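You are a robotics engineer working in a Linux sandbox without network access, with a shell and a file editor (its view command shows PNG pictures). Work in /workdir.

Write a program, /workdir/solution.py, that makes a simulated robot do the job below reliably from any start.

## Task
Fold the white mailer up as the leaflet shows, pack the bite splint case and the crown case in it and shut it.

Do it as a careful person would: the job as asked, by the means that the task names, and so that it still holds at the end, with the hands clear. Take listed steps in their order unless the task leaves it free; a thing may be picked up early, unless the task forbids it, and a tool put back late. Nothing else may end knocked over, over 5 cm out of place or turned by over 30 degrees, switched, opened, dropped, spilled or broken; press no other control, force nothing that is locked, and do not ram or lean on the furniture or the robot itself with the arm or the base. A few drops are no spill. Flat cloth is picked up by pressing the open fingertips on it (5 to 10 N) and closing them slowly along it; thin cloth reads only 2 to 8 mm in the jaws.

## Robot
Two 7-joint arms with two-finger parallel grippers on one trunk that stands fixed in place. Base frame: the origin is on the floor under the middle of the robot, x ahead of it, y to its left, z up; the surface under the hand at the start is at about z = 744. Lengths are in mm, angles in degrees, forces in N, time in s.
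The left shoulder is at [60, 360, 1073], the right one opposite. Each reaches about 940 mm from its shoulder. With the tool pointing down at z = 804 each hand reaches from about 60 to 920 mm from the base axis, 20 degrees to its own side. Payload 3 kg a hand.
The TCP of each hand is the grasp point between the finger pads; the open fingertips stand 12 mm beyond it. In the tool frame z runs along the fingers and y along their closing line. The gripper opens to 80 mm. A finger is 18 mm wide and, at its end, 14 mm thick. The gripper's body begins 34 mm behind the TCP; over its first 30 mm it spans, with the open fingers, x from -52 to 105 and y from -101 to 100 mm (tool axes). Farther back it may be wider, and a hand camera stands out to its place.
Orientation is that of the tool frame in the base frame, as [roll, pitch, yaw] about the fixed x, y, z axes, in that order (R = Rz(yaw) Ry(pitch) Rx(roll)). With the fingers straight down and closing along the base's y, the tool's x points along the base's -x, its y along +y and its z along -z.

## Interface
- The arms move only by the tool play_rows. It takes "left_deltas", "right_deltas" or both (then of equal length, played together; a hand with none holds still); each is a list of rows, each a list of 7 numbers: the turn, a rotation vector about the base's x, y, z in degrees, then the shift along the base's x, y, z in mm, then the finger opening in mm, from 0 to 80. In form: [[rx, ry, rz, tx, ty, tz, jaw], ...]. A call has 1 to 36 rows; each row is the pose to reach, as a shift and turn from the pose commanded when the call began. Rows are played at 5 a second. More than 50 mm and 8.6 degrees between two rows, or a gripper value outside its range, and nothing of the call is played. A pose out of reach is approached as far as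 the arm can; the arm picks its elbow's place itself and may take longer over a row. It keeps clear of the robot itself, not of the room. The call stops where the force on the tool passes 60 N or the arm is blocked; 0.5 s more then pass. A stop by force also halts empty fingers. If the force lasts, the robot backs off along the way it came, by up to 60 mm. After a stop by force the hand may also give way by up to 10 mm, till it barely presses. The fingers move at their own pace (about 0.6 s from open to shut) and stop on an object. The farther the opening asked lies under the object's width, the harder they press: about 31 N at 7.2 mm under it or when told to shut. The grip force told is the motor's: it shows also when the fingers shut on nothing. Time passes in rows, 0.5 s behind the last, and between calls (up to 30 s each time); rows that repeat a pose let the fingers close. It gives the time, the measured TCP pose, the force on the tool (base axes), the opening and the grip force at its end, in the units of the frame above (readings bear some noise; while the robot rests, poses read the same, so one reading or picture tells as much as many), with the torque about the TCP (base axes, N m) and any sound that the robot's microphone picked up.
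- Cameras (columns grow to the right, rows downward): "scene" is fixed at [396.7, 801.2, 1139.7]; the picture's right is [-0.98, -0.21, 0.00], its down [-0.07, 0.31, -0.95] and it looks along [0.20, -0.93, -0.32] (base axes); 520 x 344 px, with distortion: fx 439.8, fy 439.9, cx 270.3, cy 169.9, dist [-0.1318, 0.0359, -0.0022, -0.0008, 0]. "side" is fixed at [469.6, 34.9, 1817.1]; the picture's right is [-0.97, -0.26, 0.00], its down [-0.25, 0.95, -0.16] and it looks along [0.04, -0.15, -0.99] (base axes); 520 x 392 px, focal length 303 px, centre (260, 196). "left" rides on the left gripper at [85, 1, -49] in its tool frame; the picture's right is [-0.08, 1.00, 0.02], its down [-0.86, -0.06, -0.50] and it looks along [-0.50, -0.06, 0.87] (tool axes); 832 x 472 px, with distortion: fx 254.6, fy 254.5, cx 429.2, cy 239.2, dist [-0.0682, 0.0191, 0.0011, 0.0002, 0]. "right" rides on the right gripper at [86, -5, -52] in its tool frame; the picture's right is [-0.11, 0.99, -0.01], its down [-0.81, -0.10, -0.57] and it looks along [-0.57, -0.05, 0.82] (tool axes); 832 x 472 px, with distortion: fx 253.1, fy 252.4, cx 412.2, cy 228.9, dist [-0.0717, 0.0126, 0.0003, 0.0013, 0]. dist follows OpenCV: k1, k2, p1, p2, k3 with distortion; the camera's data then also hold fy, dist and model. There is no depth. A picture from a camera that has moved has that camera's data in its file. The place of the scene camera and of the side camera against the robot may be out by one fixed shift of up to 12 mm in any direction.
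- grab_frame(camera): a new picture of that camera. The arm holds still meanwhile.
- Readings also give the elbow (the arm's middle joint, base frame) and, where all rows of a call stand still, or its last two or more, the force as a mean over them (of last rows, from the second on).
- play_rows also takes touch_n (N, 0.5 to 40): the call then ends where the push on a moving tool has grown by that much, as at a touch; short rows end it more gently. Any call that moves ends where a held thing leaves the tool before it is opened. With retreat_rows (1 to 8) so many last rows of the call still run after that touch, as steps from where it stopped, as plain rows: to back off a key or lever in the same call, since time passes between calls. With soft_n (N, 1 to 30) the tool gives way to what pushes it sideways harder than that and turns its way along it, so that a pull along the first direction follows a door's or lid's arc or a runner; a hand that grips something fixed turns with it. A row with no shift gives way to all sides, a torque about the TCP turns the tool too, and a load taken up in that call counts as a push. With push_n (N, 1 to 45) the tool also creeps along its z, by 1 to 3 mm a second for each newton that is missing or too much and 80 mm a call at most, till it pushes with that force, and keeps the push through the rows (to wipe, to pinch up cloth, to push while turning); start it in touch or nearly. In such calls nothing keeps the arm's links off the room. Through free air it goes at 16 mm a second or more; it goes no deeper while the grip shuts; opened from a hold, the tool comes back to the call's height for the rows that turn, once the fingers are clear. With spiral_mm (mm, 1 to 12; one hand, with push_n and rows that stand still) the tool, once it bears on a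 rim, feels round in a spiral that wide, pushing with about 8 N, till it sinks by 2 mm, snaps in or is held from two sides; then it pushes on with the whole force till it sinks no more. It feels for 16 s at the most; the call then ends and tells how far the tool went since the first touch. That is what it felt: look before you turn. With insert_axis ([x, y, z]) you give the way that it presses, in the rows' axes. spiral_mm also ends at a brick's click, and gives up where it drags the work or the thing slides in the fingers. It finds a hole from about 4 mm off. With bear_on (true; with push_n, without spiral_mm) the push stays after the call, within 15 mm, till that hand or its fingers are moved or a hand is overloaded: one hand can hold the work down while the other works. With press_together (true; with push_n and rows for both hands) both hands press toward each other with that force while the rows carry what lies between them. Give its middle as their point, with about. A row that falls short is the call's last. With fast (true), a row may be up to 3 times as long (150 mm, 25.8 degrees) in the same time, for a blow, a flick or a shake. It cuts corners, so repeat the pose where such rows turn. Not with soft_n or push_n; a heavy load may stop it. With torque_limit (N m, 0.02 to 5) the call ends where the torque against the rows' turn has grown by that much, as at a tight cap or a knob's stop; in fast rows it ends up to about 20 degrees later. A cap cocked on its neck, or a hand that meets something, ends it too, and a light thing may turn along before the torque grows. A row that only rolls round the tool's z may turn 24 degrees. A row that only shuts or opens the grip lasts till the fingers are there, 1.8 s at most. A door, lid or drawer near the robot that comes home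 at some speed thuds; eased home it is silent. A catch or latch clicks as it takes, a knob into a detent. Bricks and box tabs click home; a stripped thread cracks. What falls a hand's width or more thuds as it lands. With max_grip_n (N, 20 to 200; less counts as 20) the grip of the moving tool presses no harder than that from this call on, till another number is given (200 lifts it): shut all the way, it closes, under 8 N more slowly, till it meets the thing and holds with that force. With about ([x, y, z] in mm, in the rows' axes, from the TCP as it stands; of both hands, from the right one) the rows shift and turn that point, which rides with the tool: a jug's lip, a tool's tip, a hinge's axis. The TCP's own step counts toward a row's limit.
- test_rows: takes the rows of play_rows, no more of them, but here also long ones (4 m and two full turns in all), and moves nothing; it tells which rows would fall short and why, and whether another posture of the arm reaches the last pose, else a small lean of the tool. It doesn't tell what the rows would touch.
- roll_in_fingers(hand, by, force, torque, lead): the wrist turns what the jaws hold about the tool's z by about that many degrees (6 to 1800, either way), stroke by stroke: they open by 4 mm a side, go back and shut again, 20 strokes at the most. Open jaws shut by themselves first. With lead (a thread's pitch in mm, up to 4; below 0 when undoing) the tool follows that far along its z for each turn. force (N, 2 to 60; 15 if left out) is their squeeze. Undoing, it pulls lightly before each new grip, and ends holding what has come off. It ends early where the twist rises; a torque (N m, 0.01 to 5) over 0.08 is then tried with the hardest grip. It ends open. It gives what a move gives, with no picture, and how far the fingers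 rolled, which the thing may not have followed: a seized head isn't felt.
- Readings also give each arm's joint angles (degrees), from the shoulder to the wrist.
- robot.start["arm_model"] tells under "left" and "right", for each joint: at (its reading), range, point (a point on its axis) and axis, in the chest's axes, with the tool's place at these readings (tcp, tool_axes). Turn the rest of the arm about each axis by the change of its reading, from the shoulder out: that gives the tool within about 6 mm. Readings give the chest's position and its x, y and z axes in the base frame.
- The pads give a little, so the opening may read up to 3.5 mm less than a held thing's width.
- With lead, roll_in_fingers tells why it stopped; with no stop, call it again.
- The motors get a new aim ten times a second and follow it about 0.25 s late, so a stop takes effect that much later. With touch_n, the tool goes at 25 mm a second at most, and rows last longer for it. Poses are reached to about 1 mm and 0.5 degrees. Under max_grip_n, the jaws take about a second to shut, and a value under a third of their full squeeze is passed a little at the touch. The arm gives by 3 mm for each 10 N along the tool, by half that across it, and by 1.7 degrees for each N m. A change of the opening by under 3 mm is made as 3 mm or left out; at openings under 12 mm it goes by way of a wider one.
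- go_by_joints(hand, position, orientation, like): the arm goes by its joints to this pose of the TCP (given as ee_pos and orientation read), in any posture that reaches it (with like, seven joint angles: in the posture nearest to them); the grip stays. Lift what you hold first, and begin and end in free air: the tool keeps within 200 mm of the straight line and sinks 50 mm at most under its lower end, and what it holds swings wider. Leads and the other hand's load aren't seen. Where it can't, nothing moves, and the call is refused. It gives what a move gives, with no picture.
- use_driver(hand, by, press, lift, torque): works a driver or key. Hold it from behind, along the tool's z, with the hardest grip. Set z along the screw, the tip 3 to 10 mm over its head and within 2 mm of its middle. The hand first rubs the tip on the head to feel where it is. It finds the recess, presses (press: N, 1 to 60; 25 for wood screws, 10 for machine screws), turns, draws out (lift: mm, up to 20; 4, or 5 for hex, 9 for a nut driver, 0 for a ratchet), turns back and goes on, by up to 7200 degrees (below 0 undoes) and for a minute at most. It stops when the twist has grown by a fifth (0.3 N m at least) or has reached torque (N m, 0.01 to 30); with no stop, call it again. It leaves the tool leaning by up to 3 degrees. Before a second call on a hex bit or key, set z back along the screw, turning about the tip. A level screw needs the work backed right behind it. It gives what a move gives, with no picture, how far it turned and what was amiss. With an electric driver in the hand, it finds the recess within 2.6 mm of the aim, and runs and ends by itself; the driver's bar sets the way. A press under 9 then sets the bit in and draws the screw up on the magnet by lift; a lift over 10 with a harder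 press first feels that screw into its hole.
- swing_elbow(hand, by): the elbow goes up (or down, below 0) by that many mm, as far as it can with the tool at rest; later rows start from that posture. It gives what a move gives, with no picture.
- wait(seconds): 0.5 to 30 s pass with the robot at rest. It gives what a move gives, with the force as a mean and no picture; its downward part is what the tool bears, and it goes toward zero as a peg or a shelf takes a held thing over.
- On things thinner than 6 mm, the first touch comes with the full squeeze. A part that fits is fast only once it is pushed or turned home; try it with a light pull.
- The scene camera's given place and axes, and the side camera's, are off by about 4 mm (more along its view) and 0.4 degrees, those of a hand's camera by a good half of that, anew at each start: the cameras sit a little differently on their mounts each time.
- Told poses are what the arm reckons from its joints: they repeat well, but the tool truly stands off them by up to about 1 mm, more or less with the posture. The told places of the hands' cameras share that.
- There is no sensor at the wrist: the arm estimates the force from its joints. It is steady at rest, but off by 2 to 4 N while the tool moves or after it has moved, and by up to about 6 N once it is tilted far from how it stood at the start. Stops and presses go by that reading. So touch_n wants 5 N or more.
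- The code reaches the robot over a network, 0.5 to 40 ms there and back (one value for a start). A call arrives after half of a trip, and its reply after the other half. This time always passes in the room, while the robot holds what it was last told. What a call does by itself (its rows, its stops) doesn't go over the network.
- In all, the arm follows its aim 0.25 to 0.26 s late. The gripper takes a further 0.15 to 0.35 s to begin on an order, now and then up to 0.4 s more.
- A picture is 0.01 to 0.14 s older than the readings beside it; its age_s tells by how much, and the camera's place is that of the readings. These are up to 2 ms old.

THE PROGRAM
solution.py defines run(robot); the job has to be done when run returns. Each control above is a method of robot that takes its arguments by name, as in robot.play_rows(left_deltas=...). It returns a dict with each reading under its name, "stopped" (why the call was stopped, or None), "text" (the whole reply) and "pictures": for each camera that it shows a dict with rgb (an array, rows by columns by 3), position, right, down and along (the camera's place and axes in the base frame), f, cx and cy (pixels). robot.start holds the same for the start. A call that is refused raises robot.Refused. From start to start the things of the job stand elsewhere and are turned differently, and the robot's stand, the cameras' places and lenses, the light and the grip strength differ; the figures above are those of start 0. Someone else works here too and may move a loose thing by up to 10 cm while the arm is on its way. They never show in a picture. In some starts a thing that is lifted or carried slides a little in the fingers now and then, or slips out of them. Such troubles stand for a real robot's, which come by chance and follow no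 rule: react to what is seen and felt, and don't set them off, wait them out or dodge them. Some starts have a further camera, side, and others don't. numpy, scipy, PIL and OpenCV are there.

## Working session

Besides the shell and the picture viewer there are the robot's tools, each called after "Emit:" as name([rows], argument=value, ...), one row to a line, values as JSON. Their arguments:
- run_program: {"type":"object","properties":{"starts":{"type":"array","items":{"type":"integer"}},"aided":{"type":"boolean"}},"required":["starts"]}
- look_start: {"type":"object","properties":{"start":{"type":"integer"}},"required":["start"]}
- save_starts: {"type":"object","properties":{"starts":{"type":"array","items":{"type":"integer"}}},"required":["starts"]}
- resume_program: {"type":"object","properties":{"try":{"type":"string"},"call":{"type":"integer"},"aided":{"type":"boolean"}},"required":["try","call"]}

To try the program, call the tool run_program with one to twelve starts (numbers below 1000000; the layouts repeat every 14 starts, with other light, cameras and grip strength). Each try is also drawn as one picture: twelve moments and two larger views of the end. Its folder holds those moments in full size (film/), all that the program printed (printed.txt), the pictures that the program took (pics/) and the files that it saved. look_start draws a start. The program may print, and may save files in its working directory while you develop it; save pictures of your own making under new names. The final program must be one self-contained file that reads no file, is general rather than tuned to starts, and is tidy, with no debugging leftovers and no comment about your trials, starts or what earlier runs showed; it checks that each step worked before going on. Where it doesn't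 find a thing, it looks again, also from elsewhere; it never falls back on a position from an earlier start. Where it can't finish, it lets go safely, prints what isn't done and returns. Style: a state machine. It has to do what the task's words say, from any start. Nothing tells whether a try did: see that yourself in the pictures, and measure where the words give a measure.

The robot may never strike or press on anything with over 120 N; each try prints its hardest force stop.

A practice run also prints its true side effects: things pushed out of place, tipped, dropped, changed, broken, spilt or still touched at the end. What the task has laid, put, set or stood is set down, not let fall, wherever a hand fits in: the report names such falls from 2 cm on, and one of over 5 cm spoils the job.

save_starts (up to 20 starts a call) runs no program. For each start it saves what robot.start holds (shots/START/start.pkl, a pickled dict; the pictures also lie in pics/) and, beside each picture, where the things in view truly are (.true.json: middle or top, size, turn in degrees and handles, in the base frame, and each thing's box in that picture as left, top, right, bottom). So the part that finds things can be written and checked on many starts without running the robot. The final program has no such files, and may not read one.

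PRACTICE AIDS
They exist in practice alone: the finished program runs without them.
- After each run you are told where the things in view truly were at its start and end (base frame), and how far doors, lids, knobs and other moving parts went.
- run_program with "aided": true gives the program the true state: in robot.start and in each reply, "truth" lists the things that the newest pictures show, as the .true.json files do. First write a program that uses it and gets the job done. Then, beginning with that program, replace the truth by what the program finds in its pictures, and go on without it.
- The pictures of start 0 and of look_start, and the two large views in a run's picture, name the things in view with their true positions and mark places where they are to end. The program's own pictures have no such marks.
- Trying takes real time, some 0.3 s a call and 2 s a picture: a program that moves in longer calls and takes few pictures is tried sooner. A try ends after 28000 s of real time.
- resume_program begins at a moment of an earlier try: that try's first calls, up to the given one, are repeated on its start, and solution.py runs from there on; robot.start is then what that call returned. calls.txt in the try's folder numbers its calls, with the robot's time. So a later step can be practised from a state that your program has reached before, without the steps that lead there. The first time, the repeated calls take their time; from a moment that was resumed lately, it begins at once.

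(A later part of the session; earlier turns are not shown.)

Emit:
run_program(starts=[106,100,66,69,110,111,112,113], aided=true)

```text
start 106: the program ran to its end; ended at 1144 s after 528 calls; force stops 1, the hardest at 60 N; side effects: none; picture: runs/087_start106/film.png
truly, at the start (base frame, mm): white mailer middle [643.0, -117.0, 741.0], turned 159.0 degrees; bite splint case middle [570.0, 128.0, 749.0], turned 145.0 degrees; white mailer inside top [642.0, -121.0, 742.0], turned 159.0 degrees; crown case middle [468.0, -472.0, 748.0], turned -74.0 degrees; white mailer right front ear middle [572.0, 3.0, 741.0], turned to -0.0 degrees (shut 90.0, open 0.0); white mailer front wall middle [675.0, -35.0, 741.0], turned to 0.0 degrees (shut 90.0, open 0.0); white mailer right lid wing middle [487.0, -244.0, 741.0], turned to 0.0 degrees (shut 90.0, open 0.0); white mailer tuck flap middle [551.0, -357.0, 741.0], turned to -0.0 degrees (shut 90.0, open 0.0); white mailer lid middle [581.0, -280.0, 741.0], turned to -0.0 degrees (shut 90.0, open 0.0); white mailer right back ear middle [510.0, -158.0, 741.0], turned to 0.0 degrees (shut 90.0, open 0.0); white mailer right outer wall middle [531.0, -74.0, 741.0], turned to -0.0 degrees (shut 90.0, open 0.0); white mailer right wall top middle [499.0, -61.0, 741.0], turned to -0.0 degrees (shut 90.0, open 0.0); white mailer right inner wall middle [467.0, -49.0, 741.0], turned to -0.0 degrees (shut 90.0, open 0.0); white mailer back wall middle [612.0, -199.0, 741.0], turned to -0.0 degrees (shut 90.0, open 0.0); white mailer left front ear middle [777.0, -76.0, 741.0], turned to -0.0 degrees (shut 90.0, open 0.0); white mailer left lid wing middle [674.0, -316.0, 741.0], turned to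 0.0 degrees (shut 90.0, open 0.0)
truly, at the end (base frame, mm): white mailer middle [561.0, -65.0, 741.0], turned -88.0 degrees; bite splint case middle [559.0, -31.0, 752.0], turned -178.0 degrees; white mailer inside top [565.0, -65.0, 742.0], turned -88.0 degrees; crown case middle [560.0, -89.0, 751.0], turned -88.0 degrees; white mailer left wall top middle [558.0, 20.0, 804.0], turned to 89.0 degrees (shut 90.0, open 0.0); white mailer right wall top middle [564.0, -150.0, 804.0], turned to 92.6 degrees (shut 90.0, open 0.0); white mailer left front ear middle [527.0, 19.0, 771.0], turned to 89.5 degrees (shut 90.0, open 0.0); white mailer right front ear middle [532.0, -151.0, 771.0], turned to 89.8 degrees (shut 90.0, open 0.0); white mailer left outer wall middle [558.0, 23.0, 773.0], turned to 89.6 degrees (shut 90.0, open 0.0); white mailer left lid wing middle [560.0, 10.0, 778.0], turned to 94.6 degrees (shut 90.0, open 0.0); white mailer right outer wall middle [564.0, -154.0, 773.0], turned to 89.6 degrees (shut 90.0, open 0.0); white mailer right lid wing middle [565.0, -141.0, 778.0], turned to 93.9 degrees (shut 90.0, open 0.0); white mailer left inner wall middle [559.0, 16.0, 773.0], turned to 90.4 degrees (shut 90.0, open 0.0); white mailer right inner wall middle [564.0, -147.0, 773.0], turned to 86.7 degrees (shut 90.0, open 0.0); white mailer left back ear middle [589.0, 21.0, 771.0], turned to 89.5 degrees (shut 90.0, open 0.0); white mailer lid middle [562.0, -65.0, 802.0], turned to 91.5 degrees (shut 90.0, open 0.0)
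truly, parts that move: white mailer right front ear turns from 90 (shut) to 0 (open) degrees: -0 at the start, -0 to 157.2 on the way, 89.8 at the end; white mailer front wall turns from 90 (shut) to 0 (open) degrees: 0 at the start, 0 to 92.4 on the way, 89.5 at the end; white mailer right lid wing turns from 90 (shut) to 0 (open) degrees: 0 at the start, 0 to 162.4 on the way, 93.9 at the end; white mailer tuck flap turns from 90 (shut) to 0 (open) degrees: -0 at the start, -0.1 to 117.1 on the way, 88.1 at the end; white mailer lid turns from 90 (shut) to 0 (open) degrees: -0 at the start, -2.2 to 91.5 on the way, 91.5 at the end; white mailer right back ear turns from 90 (shut) to 0 (open) degrees: 0 at the start, 0 to 157.6 on the way, 89.8 at the end; white mailer right outer wall turns from 90 (shut) to 0 (open) degrees: -0 at the start, -0 to 90.5 on the way, 89.6 at the end; white mailer right wall top turns from 90 (shut) to 0 (open) degrees: -0 at the start, -0 to 94 on the way, 92.6 at the end

start 100: the program ran to its end; ended at 1039 s after 477 calls; force stops 0; side effects: none; picture: runs/087_start100/film.png
truly, at the start (base frame, mm): white mailer middle [590.0, -103.0, 739.0], turned -119.0 degrees; bite splint case middle [600.0, -359.0, 747.0], turned 145.0 degrees; white mailer inside top [594.0, -105.0, 740.0], turned -119.0 degrees; crown case middle [640.0, 294.0, 746.0], turned 180.0 degrees; white mailer right inner wall middle [497.0, -268.0, 739.0], turned to 0.0 degrees (shut 90.0, open 0.0); white mailer right wall top middle [514.0, -238.0, 739.0], turned to 0.0 degrees (shut 90.0, open 0.0); white mailer right outer wall middle [531.0, -207.0, 739.0], turned to -0.0 degrees (shut 90.0, open 0.0); white mailer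 left inner wall middle [683.0, 62.0, 739.0], turned to 0.0 degrees (shut 90.0, open 0.0); white mailer right front ear middle [461.0, -156.0, 739.0], turned to -0.0 degrees (shut 90.0, open 0.0); white mailer right back ear middle [611.0, -241.0, 739.0], turned to 0.0 degrees (shut 90.0, open 0.0); white mailer left wall top middle [666.0, 32.0, 739.0], turned to 0.0 degrees (shut 90.0, open 0.0); white mailer left front ear middle [569.0, 35.0, 739.0], turned to -0.0 degrees (shut 90.0, open 0.0); white mailer left outer wall middle [649.0, 2.0, 739.0], turned to -0.0 degrees (shut 90.0, open 0.0); white mailer right lid wing middle [693.0, -276.0, 739.0], turned to 0.0 degrees (shut 90.0, open 0.0); white mailer front wall middle [514.0, -60.0, 739.0], turned to 0.0 degrees (shut 90.0, open 0.0); white mailer back wall middle [667.0, -146.0, 739.0], turned to -0.0 degrees (shut 90.0, open 0.0)
truly, at the end (base frame, mm): white mailer middle [563.0, 3.0, 739.0], turned -89.0 degrees; bite splint case middle [562.0, -32.0, 750.0], turned -180.0 degrees; white mailer inside top [567.0, 3.0, 740.0], turned -89.0 degrees; crown case middle [560.0, 27.0, 749.0], turned -179.0 degrees; white mailer left wall top middle [562.0, 88.0, 802.0], turned to 90.4 degrees (shut 90.0, open 0.0); white mailer right wall top middle [565.0, -82.0, 801.0], turned to 93.3 degrees (shut 90.0, open 0.0); white mailer left front ear middle [530.0, 88.0, 769.0], turned to 89.5 degrees (shut 90.0, open 0.0); white mailer right front ear middle [533.0, -83.0, 769.0], turned to 89.5 degrees (shut 90.0, open 0.0); white mailer left outer wall middle [562.0, 92.0, 770.0], turned to 89.6 degrees (shut 90.0, open 0.0); white mailer left lid wing middle [563.0, 78.0, 776.0], turned to 95.3 degrees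 (shut 90.0, open 0.0); white mailer right outer wall middle [565.0, -86.0, 770.0], turned to 89.6 degrees (shut 90.0, open 0.0); white mailer right lid wing middle [566.0, -72.0, 776.0], turned to 95.8 degrees (shut 90.0, open 0.0); white mailer left inner wall middle [562.0, 84.0, 771.0], turned to 89.0 degrees (shut 90.0, open 0.0); white mailer right inner wall middle [565.0, -78.0, 770.0], turned to 86.1 degrees (shut 90.0, open 0.0); white mailer left back ear middle [593.0, 89.0, 768.0], turned to 89.5 degrees (shut 90.0, open 0.0); white mailer right back ear middle [596.0, -82.0, 768.0], turned to 89.5 degrees (shut 90.0, open 0.0)
truly, parts that move: white mailer right inner wall turns from 90 (shut) to 0 (open) degrees: 0 at the start, 0 to 138.2 on the way, 86.1 at the end; white mailer right wall top turns from 90 (shut) to 0 (open) degrees: 0 at the start, -0.4 to 94.4 on the way, 93.3 at the end; white mailer right outer wall turns from 90 (shut) to 0 (open) degrees: -0 at the start, -0.4 to 90.5 on the way, 89.6 at the end; white mailer left inner wall turns from 90 (shut) to 0 (open) degrees: 0 at the start, 0 to 135.3 on the way, 89 at the end; white mailer right front ear turns from 90 (shut) to 0 (open) degrees: -0 at the start, -0 to 157.8 on the way, 89.5 at the end; white mailer right back ear turns from 90 (shut) to 0 (open) degrees: 0 at the start, 0 to 158.5 on the way, 89.5 at the end; white mailer left wall top turns from 90 (shut) to 0 (open) degrees: 0 at the start, 0 to 91.8 on the way, 90.4 at the end; white mailer left front ear turns from 90 (shut) to 0 (open) degrees: -0 at the start, -0 to 158 on the way, 89.5 at the end

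start 66: the program ran to its end; ended at 1070 s after 491 calls; force stops 0; side effects: none; picture: runs/087_start66/film.png
truly, at the start (base frame, mm): white mailer middle [600.0, 163.0, 750.0], turned -69.0 degrees; bite splint case middle [626.0, 500.0, 759.0], turned -177.0 degrees; white mailer inside top [604.0, 164.0, 751.0], turned -69.0 degrees; crown case middle [677.0, -132.0, 757.0], turned -135.0 degrees; white mailer left inner wall middle [531.0, 339.0, 750.0], turned to 0.0 degrees (shut 90.0, open 0.0); white mailer left wall top middle [544.0, 307.0, 750.0], turned to 0.0 degrees (shut 90.0, open 0.0); white mailer left outer wall middle [557.0, 274.0, 750.0], turned to -0.0 degrees (shut 90.0, open 0.0); white mailer left front ear middle [480.0, 233.0, 750.0], turned to -0.0 degrees (shut 90.0, open 0.0); white mailer left back ear middle [641.0, 297.0, 750.0], turned to 0.0 degrees (shut 90.0, open 0.0); white mailer right front ear middle [560.0, 29.0, 750.0], turned to -0.0 degrees (shut 90.0, open 0.0); white mailer front wall middle [519.0, 131.0, 750.0], turned to 0.0 degrees (shut 90.0, open 0.0); white mailer right wall top middle [657.0, 18.0, 750.0], turned to 0.0 degrees (shut 90.0, open 0.0); white mailer right outer wall middle [644.0, 51.0, 750.0], turned to -0.0 degrees (shut 90.0, open 0.0); white mailer right inner wall middle [669.0, -14.0, 750.0], turned to 0.0 degrees (shut 90.0, open 0.0); white mailer left lid wing middle [727.0, 320.0, 750.0], turned to 0.0 degrees (shut 90.0, open 0.0); white mailer back wall middle [682.0, 195.0, 750.0], turned to -0.0 degrees (shut 90.0, open 0.0)
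truly, at the end (base frame, mm): white mailer middle [565.0, 5.0, 750.0], turned -87.0 degrees; bite splint case middle [560.0, 41.0, 762.0], turned -177.0 degrees; white mailer inside top [569.0, 5.0, 751.0], turned -87.0 degrees; crown case middle [563.0, -12.0, 760.0], turned -176.0 degrees; white mailer left wall top middle [560.0, 90.0, 813.0], turned to 89.8 degrees (shut 90.0, open 0.0); white mailer right wall top middle [570.0, -80.0, 813.0], turned to 88.0 degrees (shut 90.0, open 0.0); white mailer left front ear middle [529.0, 88.0, 780.0], turned to 89.5 degrees (shut 90.0, open 0.0); white mailer right front ear middle [538.0, -81.0, 780.0], turned to 89.9 degrees (shut 90.0, open 0.0); white mailer left outer wall middle [560.0, 94.0, 781.0], turned to 89.6 degrees (shut 90.0, open 0.0); white mailer right outer wall middle [570.0, -83.0, 781.0], turned to 89.6 degrees (shut 90.0, open 0.0); white mailer right lid wing middle [570.0, -70.0, 787.0], turned to 94.8 degrees (shut 90.0, open 0.0); white mailer left lid wing middle [562.0, 80.0, 787.0], turned to 96.0 degrees (shut 90.0, open 0.0); white mailer right inner wall middle [569.0, -76.0, 782.0], turned to 91.3 degrees (shut 90.0, open 0.0); white mailer left inner wall middle [561.0, 86.0, 782.0], turned to 89.6 degrees (shut 90.0, open 0.0); white mailer left back ear middle [591.0, 92.0, 779.0], turned to 89.5 degrees (shut 90.0, open 0.0); white mailer right back ear middle [601.0, -78.0, 779.0], turned to 90.0 degrees (shut 90.0, open 0.0)
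truly, parts that move: white mailer left inner wall turns from 90 (shut) to 0 (open) degrees: 0 at the start, 0 to 136 on the way, 89.6 at the end; white mailer left wall top turns from 90 (shut) to 0 (open) degrees: 0 at the start, -0.4 to 91.4 on the way, 89.8 at the end; white mailer left outer wall turns from 90 (shut) to 0 (open) degrees: -0 at the start, -0.3 to 90.5 on the way, 89.6 at the end; white mailer left front ear turns from 90 (shut) to 0 (open) degrees: -0 at the start, -0 to 158.7 on the way, 89.5 at the end; white mailer left back ear turns from 90 (shut) to 0 (open) degrees: 0 at the start, 0 to 159.4 on the way, 89.5 at the end; white mailer right front ear turns from 90 (shut) to 0 (open) degrees: -0 at the start, -0 to 158.1 on the way, 89.9 at the end; white mailer front wall turns from 90 (shut) to 0 (open) degrees: 0 at the start, -0.1 to 92.4 on the way, 89.4 at the end; white mailer right wall top turns from 90 (shut) to 0 (open) degrees: 0 at the start, 0 to 89.7 on the way, 88 at the end

start 69: the program ran to its end; ended at 1145 s after 533 calls; force stops 3, the hardest at 88 N; side effects: none; picture: runs/087_start69/film.png
truly, at the start (base frame, mm): white mailer middle [667.0, -262.0, 736.0], turned 132.0 degrees; bite splint case middle [699.0, 62.0, 745.0], turned 54.0 degrees; white mailer inside top [664.0, -265.0, 738.0], turned 132.0 degrees; crown case middle [642.0, -532.0, 743.0], turned -54.0 degrees; white mailer tuck flap middle [476.0, -434.0, 736.0], turned to -0.0 degrees (shut 90.0, open 0.0); white mailer lid middle [538.0, -379.0, 736.0], turned to -0.0 degrees (shut 90.0, open 0.0); white mailer right lid wing middle [470.0, -304.0, 736.0], turned to 0.0 degrees (shut 90.0, open 0.0); white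 mailer right front ear middle [658.0, -122.0, 736.0], turned to -0.0 degrees (shut 90.0, open 0.0); white mailer left lid wing middle [604.0, -453.0, 736.0], turned to 0.0 degrees (shut 90.0, open 0.0); white mailer back wall middle [602.0, -321.0, 736.0], turned to -0.0 degrees (shut 90.0, open 0.0); white mailer right back ear middle [529.0, -238.0, 736.0], turned to 0.0 degrees (shut 90.0, open 0.0); white mailer right inner wall middle [541.0, -121.0, 736.0], turned to 0.0 degrees (shut 90.0, open 0.0); white mailer right wall top middle [563.0, -147.0, 736.0], turned to 0.0 degrees (shut 90.0, open 0.0); white mailer right outer wall middle [587.0, -173.0, 736.0], turned to -0.0 degrees (shut 90.0, open 0.0); white mailer left back ear middle [676.0, -402.0, 736.0], turned to 0.0 degrees (shut 90.0, open 0.0); white mailer front wall middle [732.0, -203.0, 736.0], turned to 0.0 degrees (shut 90.0, open 0.0)
truly, at the end (base frame, mm): white mailer middle [563.0, -59.0, 736.0], turned -90.0 degrees; crown case middle [561.0, -85.0, 746.0], turned 0.0 degrees; white mailer left wall top middle [563.0, 26.0, 799.0], turned to 87.9 degrees (shut 90.0, open 0.0); white mailer right wall top middle [562.0, -144.0, 799.0], turned to 90.4 degrees (shut 90.0, open 0.0); white mailer left front ear middle [532.0, 26.0, 767.0], turned to 89.5 degrees (shut 90.0, open 0.0); white mailer right front ear middle [530.0, -144.0, 767.0], turned to 89.9 degrees (shut 90.0, open 0.0); white mailer left outer wall middle [563.0, 29.0, 768.0], turned to 89.6 degrees (shut 90.0, open 0.0); white mailer left lid wing middle [565.0, 16.0, 774.0], turned to 95.0 degrees (shut 90.0, open 0.0); white mailer right outer wall middle [562.0, -148.0, 768.0], turned to 89.6 degrees (shut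 90.0, open 0.0); white mailer right lid wing middle [563.0, -134.0, 774.0], turned to 95.1 degrees (shut 90.0, open 0.0); white mailer left inner wall middle [563.0, 22.0, 769.0], turned to 91.4 degrees (shut 90.0, open 0.0); white mailer right inner wall middle [562.0, -141.0, 768.0], turned to 88.9 degrees (shut 90.0, open 0.0); white mailer left back ear middle [594.0, 26.0, 766.0], turned to 89.5 degrees (shut 90.0, open 0.0); white mailer right back ear middle [593.0, -144.0, 766.0], turned to 89.9 degrees (shut 90.0, open 0.0); white mailer lid middle [563.0, -59.0, 797.0], turned to 91.5 degrees (shut 90.0, open 0.0); white mailer front wall middle [506.0, -59.0, 767.0], turned to 89.5 degrees (shut 90.0, open 0.0)
truly, parts that move: white mailer tuck flap turns from 90 (shut) to 0 (open) degrees: -0 at the start, -0.3 to 113.3 on the way, 88.1 at the end; white mailer lid turns from 90 (shut) to 0 (open) degrees: -0 at the start, -2 to 91.5 on the way, 91.5 at the end; white mailer right lid wing turns from 90 (shut) to 0 (open) degrees: 0 at the start, -0.6 to 160.1 on the way, 95.1 at the end; white mailer right front ear turns from 90 (shut) to 0 (open) degrees: -0 at the start, -0 to 157.3 on the way, 89.9 at the end; white mailer left lid wing turns from 90 (shut) to 0 (open) degrees: 0 at the start, 0 to 161.9 on the way, 95 at the end; white mailer back wall turns from 90 (shut) to 0 (open) degrees: -0 at the start, -0.1 to 91.2 on the way, 90.9 at the end; white mailer right back ear turns from 90 (shut) to 0 (open) degrees: 0 at the start, 0 to 158.1 on the way, 89.9 at the end; white mailer right inner wall turns from 90 (shut) to 0 (open) degrees: 0 at the start, 0 to 131.6 on the way, 88.9 at the end

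start 110: the program ran to its end; ended at 1295 s after 596 calls; force stops 1, the hardest at 60 N; side effects: none; picture: runs/087_start110/film.png
truly, at the start (base frame, mm): white mailer middle [710.0, 158.0, 750.0], turned 48.0 degrees; bite splint case middle [662.0, 477.0, 759.0], turned -131.0 degrees; white mailer inside top [707.0, 160.0, 752.0], turned 48.0 degrees; crown case middle [837.0, -48.0, 758.0], turned 72.0 degrees; white mailer tuck flap middle [520.0, 331.0, 750.0], turned to -0.0 degrees (shut 90.0, open 0.0); white mailer lid middle [581.0, 275.0, 750.0], turned to -0.0 degrees (shut 90.0, open 0.0); white mailer left lid wing middle [513.0, 201.0, 750.0], turned to 0.0 degrees (shut 90.0, open 0.0); white mailer right lid wing middle [648.0, 350.0, 750.0], turned to 0.0 degrees (shut 90.0, open 0.0); white mailer back wall middle [645.0, 217.0, 750.0], turned to -0.0 degrees (shut 90.0, open 0.0); white mailer left back ear middle [572.0, 135.0, 750.0], turned to 0.0 degrees (shut 90.0, open 0.0); white mailer right back ear middle [720.0, 297.0, 750.0], turned to 0.0 degrees (shut 90.0, open 0.0); white mailer left outer wall middle [629.0, 69.0, 750.0], turned to -0.0 degrees (shut 90.0, open 0.0); white mailer left wall top middle [606.0, 43.0, 750.0], turned to 0.0 degrees (shut 90.0, open 0.0)
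truly, at the end (base frame, mm): white mailer middle [569.0, -2.0, 750.0], turned -89.0 degrees; bite splint case middle [567.0, 35.0, 762.0], turned -179.0 degrees; white mailer inside top [573.0, -2.0, 752.0], turned -89.0 degrees; crown case middle [565.0, -26.0, 761.0], turned 91.0 degrees; white mailer right wall top middle [571.0, -87.0, 813.0], turned to 91.8 degrees (shut 90.0, open 0.0); white mailer left wall top middle [567.0, 83.0, 813.0], turned to 91.2 degrees (shut 90.0, open 0.0); white mailer right front ear middle [539.0, -88.0, 781.0], turned to 89.5 degrees (shut 90.0, open 0.0); white mailer left front ear middle [536.0, 82.0, 781.0], turned to 89.5 degrees (shut 90.0, open 0.0); white mailer right outer wall middle [571.0, -91.0, 782.0], turned to 89.6 degrees (shut 90.0, open 0.0); white mailer right lid wing middle [572.0, -76.0, 788.0], turned to 96.3 degrees (shut 90.0, open 0.0); white mailer left outer wall middle [567.0, 86.0, 782.0], turned to 89.6 degrees (shut 90.0, open 0.0); white mailer left lid wing middle [569.0, 73.0, 788.0], turned to 95.5 degrees (shut 90.0, open 0.0); white mailer right inner wall middle [571.0, -83.0, 782.0], turned to 87.5 degrees (shut 90.0, open 0.0); white mailer left inner wall middle [567.0, 79.0, 782.0], turned to 88.1 degrees (shut 90.0, open 0.0); white mailer right back ear middle [602.0, -87.0, 780.0], turned to 89.5 degrees (shut 90.0, open 0.0); white mailer left back ear middle [598.0, 84.0, 780.0], turned to 89.5 degrees (shut 90.0, open 0.0)
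truly, parts that move: white mailer tuck flap turns from 90 (shut) to 0 (open) degrees: -0 at the start, -0.1 to 113.1 on the way, 88.2 at the end; white mailer lid turns from 90 (shut) to 0 (open) degrees: -0 at the start, -1.6 to 91.5 on the way, 91.4 at the end; white mailer left lid wing turns from 90 (shut) to 0 (open) degrees: 0 at the start, 0 to 160.7 on the way, 95.5 at the end; white mailer right lid wing turns from 90 (shut) to 0 (open) degrees: 0 at the start, -0.1 to 162.4 on the way, 96.3 at the end; white mailer back wall turns from 90 (shut) to 0 (open) degrees: -0 at the start, -0 to 91.2 on the way, 91 at the end; white mailer left back ear turns from 90 (shut) to 0 (open) degrees: 0 at the start, 0 to 158.2 on the way, 89.5 at the end; white mailer right back ear turns from 90 (shut) to 0 (open) degrees: 0 at the start, 0 to 160 on the way, 89.5 at the end; white mailer left outer wall turns from 90 (shut) to 0 (open) degrees: -0 at the start, -1 to 90.4 on the way, 89.6 at the end

start 111: the program ran to its end; ended at 922 s after 490 calls; force stops 1, the hardest at 60 N; side effects: splint case on the floor; splint case was dropped, not set down; picture: runs/087_start111/film.png
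truly, at the start (base frame, mm): white mailer middle [667.0, -262.0, 736.0], turned 132.0 degrees; bite splint case middle [699.0, 62.0, 745.0], turned 54.0 degrees; white mailer inside top [664.0, -265.0, 738.0], turned 132.0 degrees; crown case middle [642.0, -532.0, 743.0], turned -54.0 degrees; white mailer right inner wall middle [541.0, -121.0, 736.0], turned to 0.0 degrees (shut 90.0, open 0.0); white mailer right wall top middle [563.0, -147.0, 736.0], turned to 0.0 degrees (shut 90.0, open 0.0); white mailer right front ear middle [658.0, -122.0, 736.0], turned to -0.0 degrees (shut 90.0, open 0.0); white mailer right outer wall middle [587.0, -173.0, 736.0], turned to -0.0 degrees (shut 90.0, open 0.0); white mailer right back ear middle [529.0, -238.0, 736.0], turned to 0.0 degrees (shut 90.0, open 0.0); white mailer front wall middle [732.0, -203.0, 736.0], turned to 0.0 degrees (shut 90.0, open 0.0); white mailer right lid wing middle [470.0, -304.0, 736.0], turned to 0.0 degrees (shut 90.0, open 0.0); white mailer back wall middle [602.0, -321.0, 736.0], turned to -0.0 degrees (shut 90.0, open 0.0)
truly, at the end (base frame, mm): white mailer middle [560.0, -63.0, 736.0], turned -97.0 degrees; bite splint case middle [314.0, 53.0, 5.0], turned -126.0 degrees; white mailer inside top [564.0, -63.0, 738.0], turned -97.0 degrees; crown case middle [642.0, -532.0, 743.0], turned -54.0 degrees; white mailer tuck flap middle [621.0, -70.0, 937.0], turned to -0.0 degrees (shut 90.0, open 0.0); white mailer right lid wing middle [607.0, -169.0, 855.0], turned to 0.1 degrees (shut 90.0, open 0.0); white mailer lid middle [618.0, -70.0, 854.0], turned to -0.8 degrees (shut 90.0, open 0.0); white mailer right wall top middle [550.0, -148.0, 799.0], turned to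 88.6 degrees (shut 90.0, open 0.0); white mailer right front ear middle [518.0, -144.0, 767.0], turned to 89.5 degrees (shut 90.0, open 0.0); white mailer left lid wing middle [630.0, 30.0, 855.0], turned to 0.1 degrees (shut 90.0, open 0.0); white mailer front wall middle [503.0, -56.0, 767.0], turned to 89.3 degrees (shut 90.0, open 0.0); white mailer right inner wall middle [550.0, -144.0, 768.0], turned to 90.7 degrees (shut 90.0, open 0.0); white mailer right outer wall middle [550.0, -151.0, 768.0], turned to 89.6 degrees (shut 90.0, open 0.0); white mailer left wall top middle [570.0, 22.0, 799.0], turned to 89.9 degrees (shut 90.0, open 0.0); white mailer right back ear middle [582.0, -151.0, 767.0], turned to 89.5 degrees (shut 90.0, open 0.0); white mailer left front ear middle [538.0, 25.0, 767.0], turned to 89.5 degrees (shut 90.0, open 0.0)
truly, parts that move: white mailer right inner wall turns from 90 (shut) to 0 (open) degrees: 0 at the start, 0 to 137.9 on the way, 90.7 at the end; white mailer right wall top turns from 90 (shut) to 0 (open) degrees: 0 at the start, 0 to 89.8 on the way, 88.6 at the end; white mailer right front ear turns from 90 (shut) to 0 (open) degrees: -0 at the start, -0 to 156.2 on the way, 89.5 at the end; white mailer right outer wall turns from 90 (shut) to 0 (open) degrees: -0 at the start, -0 to 90.5 on the way, 89.6 at the end; white mailer right back ear turns from 90 (shut) to 0 (open) degrees: 0 at the start, 0 to 157.1 on the way, 89.5 at the end; white mailer front wall turns from 90 (shut) to 0 (open) degrees: 0 at the start, -0.1 to 92.4 on the way, 89.3 at the end; white mailer right lid wing turns from 90 (shut) to 0 (open) degrees: 0 at the start, 0 to 0.1 on the way, 0.1 at the end; white mailer back wall turns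 from 90 (shut) to 0 (open) degrees: -0 at the start, -0.1 to 89.2 on the way, 89.2 at the end

start 112: the program ran to its end; ended at 1037 s after 472 calls; force stops 0; side effects: none; picture: runs/087_start112/film.png
truly, at the start (base frame, mm): white mailer middle [651.0, -110.0, 746.0], turned -149.0 degrees; bite splint case middle [441.0, -341.0, 754.0], turned 135.0 degrees; white mailer inside top [653.0, -113.0, 747.0], turned -149.0 degrees; crown case middle [644.0, 259.0, 753.0], turned 161.0 degrees; white mailer right back ear middle [601.0, -241.0, 746.0], turned to 0.0 degrees (shut 90.0, open 0.0); white mailer right lid wing middle [655.0, -312.0, 746.0], turned to 0.0 degrees (shut 90.0, open 0.0); white mailer right wall top middle [518.0, -190.0, 746.0], turned to 0.0 degrees (shut 90.0, open 0.0); white mailer right outer wall middle [548.0, -172.0, 746.0], turned to -0.0 degrees (shut 90.0, open 0.0); white mailer right inner wall middle [489.0, -208.0, 746.0], turned to 0.0 degrees (shut 90.0, open 0.0); white mailer lid middle [741.0, -259.0, 746.0], turned to -0.0 degrees (shut 90.0, open 0.0); white mailer back wall middle [696.0, -186.0, 746.0], turned to -0.0 degrees (shut 90.0, open 0.0); white mailer tuck flap middle [784.0, -330.0, 746.0], turned to -0.0 degrees (shut 90.0, open 0.0); white mailer right front ear middle [512.0, -93.0, 746.0], turned to -0.0 degrees (shut 90.0, open 0.0); white mailer left lid wing middle [827.0, -208.0, 746.0], turned to 0.0 degrees (shut 90.0, open 0.0); white mailer left front ear middle [700.0, 21.0, 746.0], turned to -0.0 degrees (shut 90.0, open 0.0); white mailer left back ear middle [790.0, -127.0, 746.0], turned to 0.0 degrees (shut 90.0, open 0.0)
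truly, at the end (base frame, mm): white mailer middle [560.0, -30.0, 746.0], turned -93.0 degrees; bite splint case middle [557.0, -65.0, 757.0], turned 177.0 degrees; crown case middle [558.0, -6.0, 756.0], turned 177.0 degrees; white mailer right wall top middle [556.0, -115.0, 809.0], turned to 90.8 degrees (shut 90.0, open 0.0); white mailer left wall top middle [564.0, 55.0, 809.0], turned to 90.7 degrees (shut 90.0, open 0.0); white mailer right front ear middle [524.0, -114.0, 776.0], turned to 89.9 degrees (shut 90.0, open 0.0); white mailer left front ear middle [532.0, 56.0, 776.0], turned to 89.5 degrees (shut 90.0, open 0.0); white mailer right lid wing middle [557.0, -107.0, 783.0], turned to 91.5 degrees (shut 90.0, open 0.0); white mailer right outer wall middle [556.0, -119.0, 777.0], turned to 89.6 degrees (shut 90.0, open 0.0); white mailer left lid wing middle [565.0, 46.0, 783.0], turned to 91.0 degrees (shut 90.0, open 0.0); white mailer left outer wall middle [564.0, 58.0, 777.0], turned to 89.6 degrees (shut 90.0, open 0.0); white mailer right inner wall middle [556.0, -112.0, 778.0], turned to 88.6 degrees (shut 90.0, open 0.0); white mailer left inner wall middle [564.0, 51.0, 778.0], turned to 88.6 degrees (shut 90.0, open 0.0); white mailer right back ear middle [587.0, -117.0, 775.0], turned to 89.9 degrees (shut 90.0, open 0.0); white mailer left back ear middle [595.0, 53.0, 775.0], turned to 89.5 degrees (shut 90.0, open 0.0); white mailer lid middle [561.0, -30.0, 806.0], turned to 91.5 degrees (shut 90.0, open 0.0)
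truly, parts that move: white mailer right back ear turns from 90 (shut) to 0 (open) degrees: 0 at the start, 0 to 157.9 on the way, 89.9 at the end; white mailer right lid wing turns from 90 (shut) to 0 (open) degrees: 0 at the start, 0 to 160.4 on the way, 91.5 at the end; white mailer right wall top turns from 90 (shut) to 0 (open) degrees: 0 at the start, 0 to 91.9 on the way, 90.8 at the end; white mailer right outer wall turns from 90 (shut) to 0 (open) degrees: -0 at the start, -0 to 90.5 on the way, 89.6 at the end; white mailer right inner wall turns from 90 (shut) to 0 (open) degrees: 0 at the start, 0 to 136.1 on the way, 88.6 at the end; white mailer lid turns from 90 (shut) to 0 (open) degrees: -0 at the start, -2.9 to 91.5 on the way, 91.5 at the end; white mailer back wall turns from 90 (shut) to 0 (open) degrees: -0 at the start, -0.2 to 91.2 on the way, 90.8 at the end; white mailer tuck flap turns from 90 (shut) to 0 (open) degrees: -0 at the start, -0 to 117.7 on the way, 88.1 at the end

start 113: the program ran to its end; ended at 1118 s after 511 calls; force stops 0; side effects: none; picture: runs/087_start113/film.png
truly, at the start (base frame, mm): white mailer middle [748.0, 206.0, 740.0], turned 61.0 degrees; bite splint case middle [794.0, -170.0, 750.0], turned -13.0 degrees; white mailer inside top [745.0, 208.0, 742.0], turned 61.0 degrees; crown case middle [567.0, 441.0, 748.0], turned -112.0 degrees; white mailer tuck flap middle [524.0, 333.0, 740.0], turned to -0.0 degrees (shut 90.0, open 0.0); white mailer right lid wing middle [645.0, 380.0, 740.0], turned to 0.0 degrees (shut 90.0, open 0.0); white mailer lid middle [596.0, 292.0, 740.0], turned to -0.0 degrees (shut 90.0, open 0.0); white mailer left lid wing middle [547.0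, 205.0, 740.0], turned to 0.0 degrees (shut 90.0, open 0.0); white mailer right back ear middle [727.0, 345.0, 740.0], turned to 0.0 degrees (shut 90.0, open 0.0); white mailer back wall middle [671.0, 250.0, 740.0], turned to -0.0 degrees (shut 90.0, open 0.0); white mailer left back ear middle [619.0, 153.0, 740.0], turned to 0.0 degrees (shut 90.0, open 0.0); white mailer right outer wall middle [807.0, 311.0, 740.0], turned to -0.0 degrees (shut 90.0, open 0.0); white mailer right wall top middle [824.0, 341.0, 740.0], turned to 0.0 degrees (shut 90.0, open 0.0); white mailer right inner wall middle [841.0, 371.0, 740.0], turned to 0.0 degrees (shut 90.0, open 0.0); white mailer left outer wall middle [689.0, 102.0, 740.0], turned to -0.0 degrees (shut 90.0, open 0.0); white mailer left wall top middle [672.0, 71.0, 740.0], turned to 0.0 degrees (shut 90.0, open 0.0)
truly, at the end (base frame, mm): white mailer middle [567.0, 1.0, 740.0], turned -92.0 degrees; bite splint case middle [564.0, -36.0, 753.0], turned -2.0 degrees; white mailer inside top [571.0, 1.0, 742.0], turned -92.0 degrees; crown case middle [565.0, 27.0, 751.0], turned -91.0 degrees; white mailer left wall top middle [570.0, 86.0, 803.0], turned to 90.7 degrees (shut 90.0, open 0.0); white mailer right wall top middle [564.0, -84.0, 803.0], turned to 91.6 degrees (shut 90.0, open 0.0); white mailer left front ear middle [538.0, 87.0, 771.0], turned to 89.5 degrees (shut 90.0, open 0.0); white mailer right front ear middle [533.0, -83.0, 771.0], turned to 89.5 degrees (shut 90.0, open 0.0); white mailer left lid wing middle [571.0, 77.0, 778.0], turned to 91.9 degrees (shut 90.0, open 0.0); white mailer left outer wall middle [570.0, 90.0, 772.0], turned to 89.6 degrees (shut 90.0, open 0.0);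 white mailer right outer wall middle [564.0, -87.0, 772.0], turned to 89.6 degrees (shut 90.0, open 0.0); white mailer right lid wing middle [566.0, -73.0, 778.0], turned to 95.9 degrees (shut 90.0, open 0.0); white mailer left inner wall middle [570.0, 83.0, 772.0], turned to 88.7 degrees (shut 90.0, open 0.0); white mailer right inner wall middle [565.0, -80.0, 772.0], turned to 87.7 degrees (shut 90.0, open 0.0); white mailer left back ear middle [601.0, 85.0, 770.0], turned to 89.5 degrees (shut 90.0, open 0.0); white mailer right back ear middle [595.0, -85.0, 770.0], turned to 89.5 degrees (shut 90.0, open 0.0)
truly, parts that move: white mailer tuck flap turns from 90 (shut) to 0 (open) degrees: -0 at the start, -0 to 114.9 on the way, 88.1 at the end; white mailer right lid wing turns from 90 (shut) to 0 (open) degrees: 0 at the start, 0 to 161.8 on the way, 95.9 at the end; white mailer lid turns from 90 (shut) to 0 (open) degrees: -0 at the start, -2.1 to 91.5 on the way, 91.5 at the end; white mailer left lid wing turns from 90 (shut) to 0 (open) degrees: 0 at the start, 0 to 160.3 on the way, 91.9 at the end; white mailer right back ear turns from 90 (shut) to 0 (open) degrees: 0 at the start, 0 to 160 on the way, 89.5 at the end; white mailer back wall turns from 90 (shut) to 0 (open) degrees: -0 at the start, -0.1 to 91.2 on the way, 90.8 at the end; white mailer left back ear turns from 90 (shut) to 0 (open) degrees: 0 at the start, -0.2 to 161.1 on the way, 89.5 at the end; white mailer right outer wall turns from 90 (shut) to 0 (open) degrees: -0 at the start, -0 to 90.5 on the way, 89.6 at the end
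```

```bash
cd /workdir && grep -H "passed its limit" runs/087*/trace.txt | cut -c1-150; for d in runs/087*; do echo "$d: $(grep -c '== roll_second' $d/log.txt) | $(grep -vE '^(==|  look|  case|  packed|  not packed|  measure|  NOTE|  plan|  shape lid shut|Done)' $d/log.txt | cut -c1-110 | tr '\n' ';')"; done
```

```text
runs/087_start106/trace.txt:  NOTE 311 press_tabs_home:1229 stopped in row 1 (left hand): the force on the tool passed its limit at 60 N (the readings
runs/087_start110/trace.txt:  NOTE 146 drag:931 stopped in row 6 (right hand): the force on the tool passed its limit at 60 N (the readings are from a
runs/087_start111/trace.txt:  NOTE 51 drag:932 stopped in row 14 (right hand): the force on the tool passed its limit at 60 N (the readings are from a
runs/087_start69/trace.txt:  NOTE 426 hold_side_wall:1330 stopped in row 6 (right hand): the force on the tool passed its limit at 76 N (the readings 
runs/087_start69/trace.txt:  NOTE 427 hold_side_wall:1330 stopped in row 1 (right hand): the force on the tool passed its limit at 88 N (the readings 
runs/087_start69/trace.txt:  NOTE 428 hold_side_wall:1330 stopped in row 1 (right hand): the force on the tool passed its limit at 73 N (the readings 
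runs/087_start69/trace.txt:crease wings: stopped in row 1 (right hand): the force on the tool passed its limit at 73 N (the readings are from after th
runs/087_start100: 2 | END t1039 Lw=95 Rw=96 Rt=93 Ri=86 bite  35,-1,13 y-1 crown -24,-2,12 y0;
runs/087_start106: 2 | END t1144 Lw=95 Rw=94 Rt=93 Ri=87 bite  -35,0,12 y0 crown 23,-1,11 y0;
runs/087_start110: 2 | END t1295 Lw=96 Rw=96 Li=88 Rt=92 Ri=88 bite  -37,-1,14 y-0 crown 24,-4,13 y-0;
runs/087_start111: 2 | pack: the bite splint case is not to be seen;pack: the bite splint case is not to be seen;pack: the bite splint case is not to be seen;pack: the bite splint case is not to be seen;pack: the bite splint case is not to be seen;Not done: the step 'pack' and all that follows it. The mailer is not packed and shut.;END t922  bite  -87,-257,-730 y-29 crown 456,136,8 y43;
runs/087_start112: 2 | END t1037 Lw=91 Rw=92 bite  35,-1,13 y-0 crown -24,-3,12 y-0;
runs/087_start113: 2 | END t1118 Lw=92 Rw=96 Rt=92 Ri=88 bite  37,-2,14 y-0 crown -26,-3,12 y1;
runs/087_start66: 2 | pack: the case has slipped out of the fingers;END t1070 Lw=96 Rw=95 Rt=88 bite  -36,-3,13 y-0 crown 17,-3,11 y1;
runs/087_start69: 2 | crease wings: stopped in row 1 (right hand): the force on the tool passed its limit at 73 N (the readings are ;END t1145 Lw=95 Rw=95 Lt=88 bite  -35,-2,13 y1 crown 26,-0,11 y1;
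```

```bash
cd /workdir && cat runs/087_start111/log.txt | cut -c1-220 | head -70; ls runs/087_start111 | head -80 | tr '\n' ' '
```

```text
== survey call 0 t0
  case crown err -4.7,3.9 y-0 -0.5,-3.6
== arrange call 6 t6
  plan 230 590,-90,737 from 663,-260,737 132 @-4.3,-1.8,-2.5 y0.1 {'bite ': '776,176'}
== survey call 21 t37
  case crown err -4.5,3.6 y1 -0.5,-3.4
== arrange call 27 t41
  plan 190 590,-90,737 from 663,-260,737 132 @-4.3,-1.8,-2.5 y0.1 {}
== survey call 37 t75
== arrange call 43 t81
  plan 110 590,-60,735 from 598,-37,735 -165 @-3.1,3.0,-0.6 y0.5 {}
  NOTE 51 drag:932 stopped in row 14 (right hand): the force on the tool passed its limit at 60 N (the readings are from after the stop); the commanded pose is now the measured one
== survey call 54 t112
== arrange call 60 t117
  plan 60 590,-60,735 from 587,-57,735 -91 @2.0,3.5,-0.3 y0.7 {}
== calibrate call 60 t117
== crease_ears call 86 t168
  look 93 moved -0.4,0.3 -0.1 L 1305 @-0.0,0.1,-0.5 y0.4 
  look 111 moved -0.1,-1.1 -0.1 L 1440 @-0.9,0.2,-0.5 y-0.5 LFe=93
  look 129 moved 0.4,-0.1 -0.2 L 1580 @-0.4,0.3,-0.5 y-0.3 LFe=93 RFe=93
  look 145 moved -1.1,0.9 -0.0 L 1650 @-0.3,0.3,-0.5 y-0.3 LFe=93 RFe=93 LBe=94
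  look 165 moved 1.8,1.5 -0.0 L 1790 @-0.1,-0.1,-0.5 y-0.3 LFe=93 RFe=93 LBe=94 RBe=93
  measure left back ear 100.0 93.8
  measure right back ear 102.0 93.3
== raise_front_wall call 165 t383
  look 170 moved 0.0,0.2 0.0 L 1430 @-0.1,-0.4,-0.5 y-0.3 LFe=93 RFe=93 LBe=94 RBe=93
  look 186 moved -0.2,1.0 0.2 L 815 @0.1,-0.4,-0.5 y-0.5 F=26 LFe=93 LBe=94 RBe=93
  look 205 moved 4.3,8.2 -5.6 L 1535 @-0.0,0.5,-0.5 y0.1 F=53 LFe=93 RFe=93 LBe=94 RBe=93
== raise_back_wall call 205 t468
  look 208 moved 0.5,0.4 0.0 L 985 @-0.6,0.0,-0.5 y0.1 F=53 LFe=93 RFe=93 LBe=94 RBe=93
  look 222 moved 0.3,-0.4 -0.9 L 565 @-0.7,-0.5,-0.5 y0.0 F=53 B=15 LFe=93 RFe=93 LBe=94
  look 233 moved -0.0,1.2 1.1 L 595 @-0.7,-1.7,-0.5 y-1.1 F=53 B=87 LFe=93 RFe=93 LBe=94
== roll_first_side call 239 t548
  look 243 moved 0.6,-2.1 -0.7 L 660 @-1.4,0.4,-0.5 y-0.4 F=88 B=88 LFe=86 RFe=93 LBe=93
  NOTE 267 press_tabs_home:1229 heard: click, click
  look 274 moved 3.8,0.8 -0.0 L 620 @-4.2,-0.2,-0.5 y-0.3 B=87 LFe=86 LBe=93
== roll_second_side call 276 t645
  look 279 moved -4.8,-2.3 -0.0 L 1365 @-0.3,0.9,-0.5 y-0.3 LFe=86 LBe=94
  look 285 moved -0.9,0.2 -0.2 L 650 @0.5,0.7,-0.5 y-0.2 B=87 LFe=86 LBe=94
  NOTE 310 press_tabs_home:1229 heard: click, click
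== roll_second_side call 316 t743
  look 319 moved -0.5,1.2 0.2 L 1345 @-0.1,0.4,-0.5 y-0.3 
== pack call 319 t746
  look 322 moved 0.2,-0.1 -0.0 L 1685 @-0.3,0.5,-0.5 y-0.3 
== pack call 346 t785
  look 349 moved 0.2,-0.0 0.0 L 1390 @-0.5,0.5,-0.5 y-0.3 
  case bite  None
  case bite  None
  case bite  None
  case bite  None
pack: the bite splint case is not to be seen
== pack call 374 t812
  look 377 moved -0.1,0.1 0.0 L 1415 @-0.4,0.4,-0.5 y-0.4 
  case bite  None
  case bite  None
  case bite  None
  case bite  None
pack: the bite splint case is not to be seen
== pack call 402 t838
  look 407 moved 0.4,-0.1 -0.0 L 1375 @-0.7,0.5,-0.5 y-0.3 
  case bite  None
  case bite  None
  case bite  None
  NOTE 427 overviews:777 heard: thud, thud
  case bite  None
pack: the bite splint case is not to be seen
== pack call 432 t867
  look 435 moved -0.4,-0.1 0.0 L 1715 @-0.3,0.5,-0.5 y-0.4 
  not packed bite  true -87.1,-257.2,-730.0 tilt 0
  case bite  None
calls.txt film film.png log.txt pics printed.txt s000.pkl s006.pkl s021.pkl s027.pkl s037.pkl s043.pkl s054.pkl s060.pkl s086.pkl s165.pkl s205.pkl s239.pkl s276.pkl s316.pkl s319.pkl s346.pkl s374.pkl s402.pkl s432.pkl s460.pkl solution.py trace.txt v002.pkl v003.pkl v005.pkl v006.pkl v009.pkl v011.pkl v013.pkl v023.pkl v024.pkl v026.pkl v027.pkl v029.pkl v030.pkl v039.pkl v040.pkl v042.pkl v043.pkl v045.pkl v046.pkl v056.pkl v057.pkl v059.pkl v060.pkl v079.pkl v080.pkl v082.pkl v083.pkl v085.pkl v086.pkl v092.pkl v093.pkl v110.pkl v111.pkl v128.pkl v129.pkl v144.pkl v145.pkl v164.pkl v165.pkl v169.pkl v170.pkl v186.pkl v204.pkl v205.pkl v207.pkl v208.pkl v222.pkl v233.pkl v243.pkl v274.pkl v278.pkl v279.pkl 
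```

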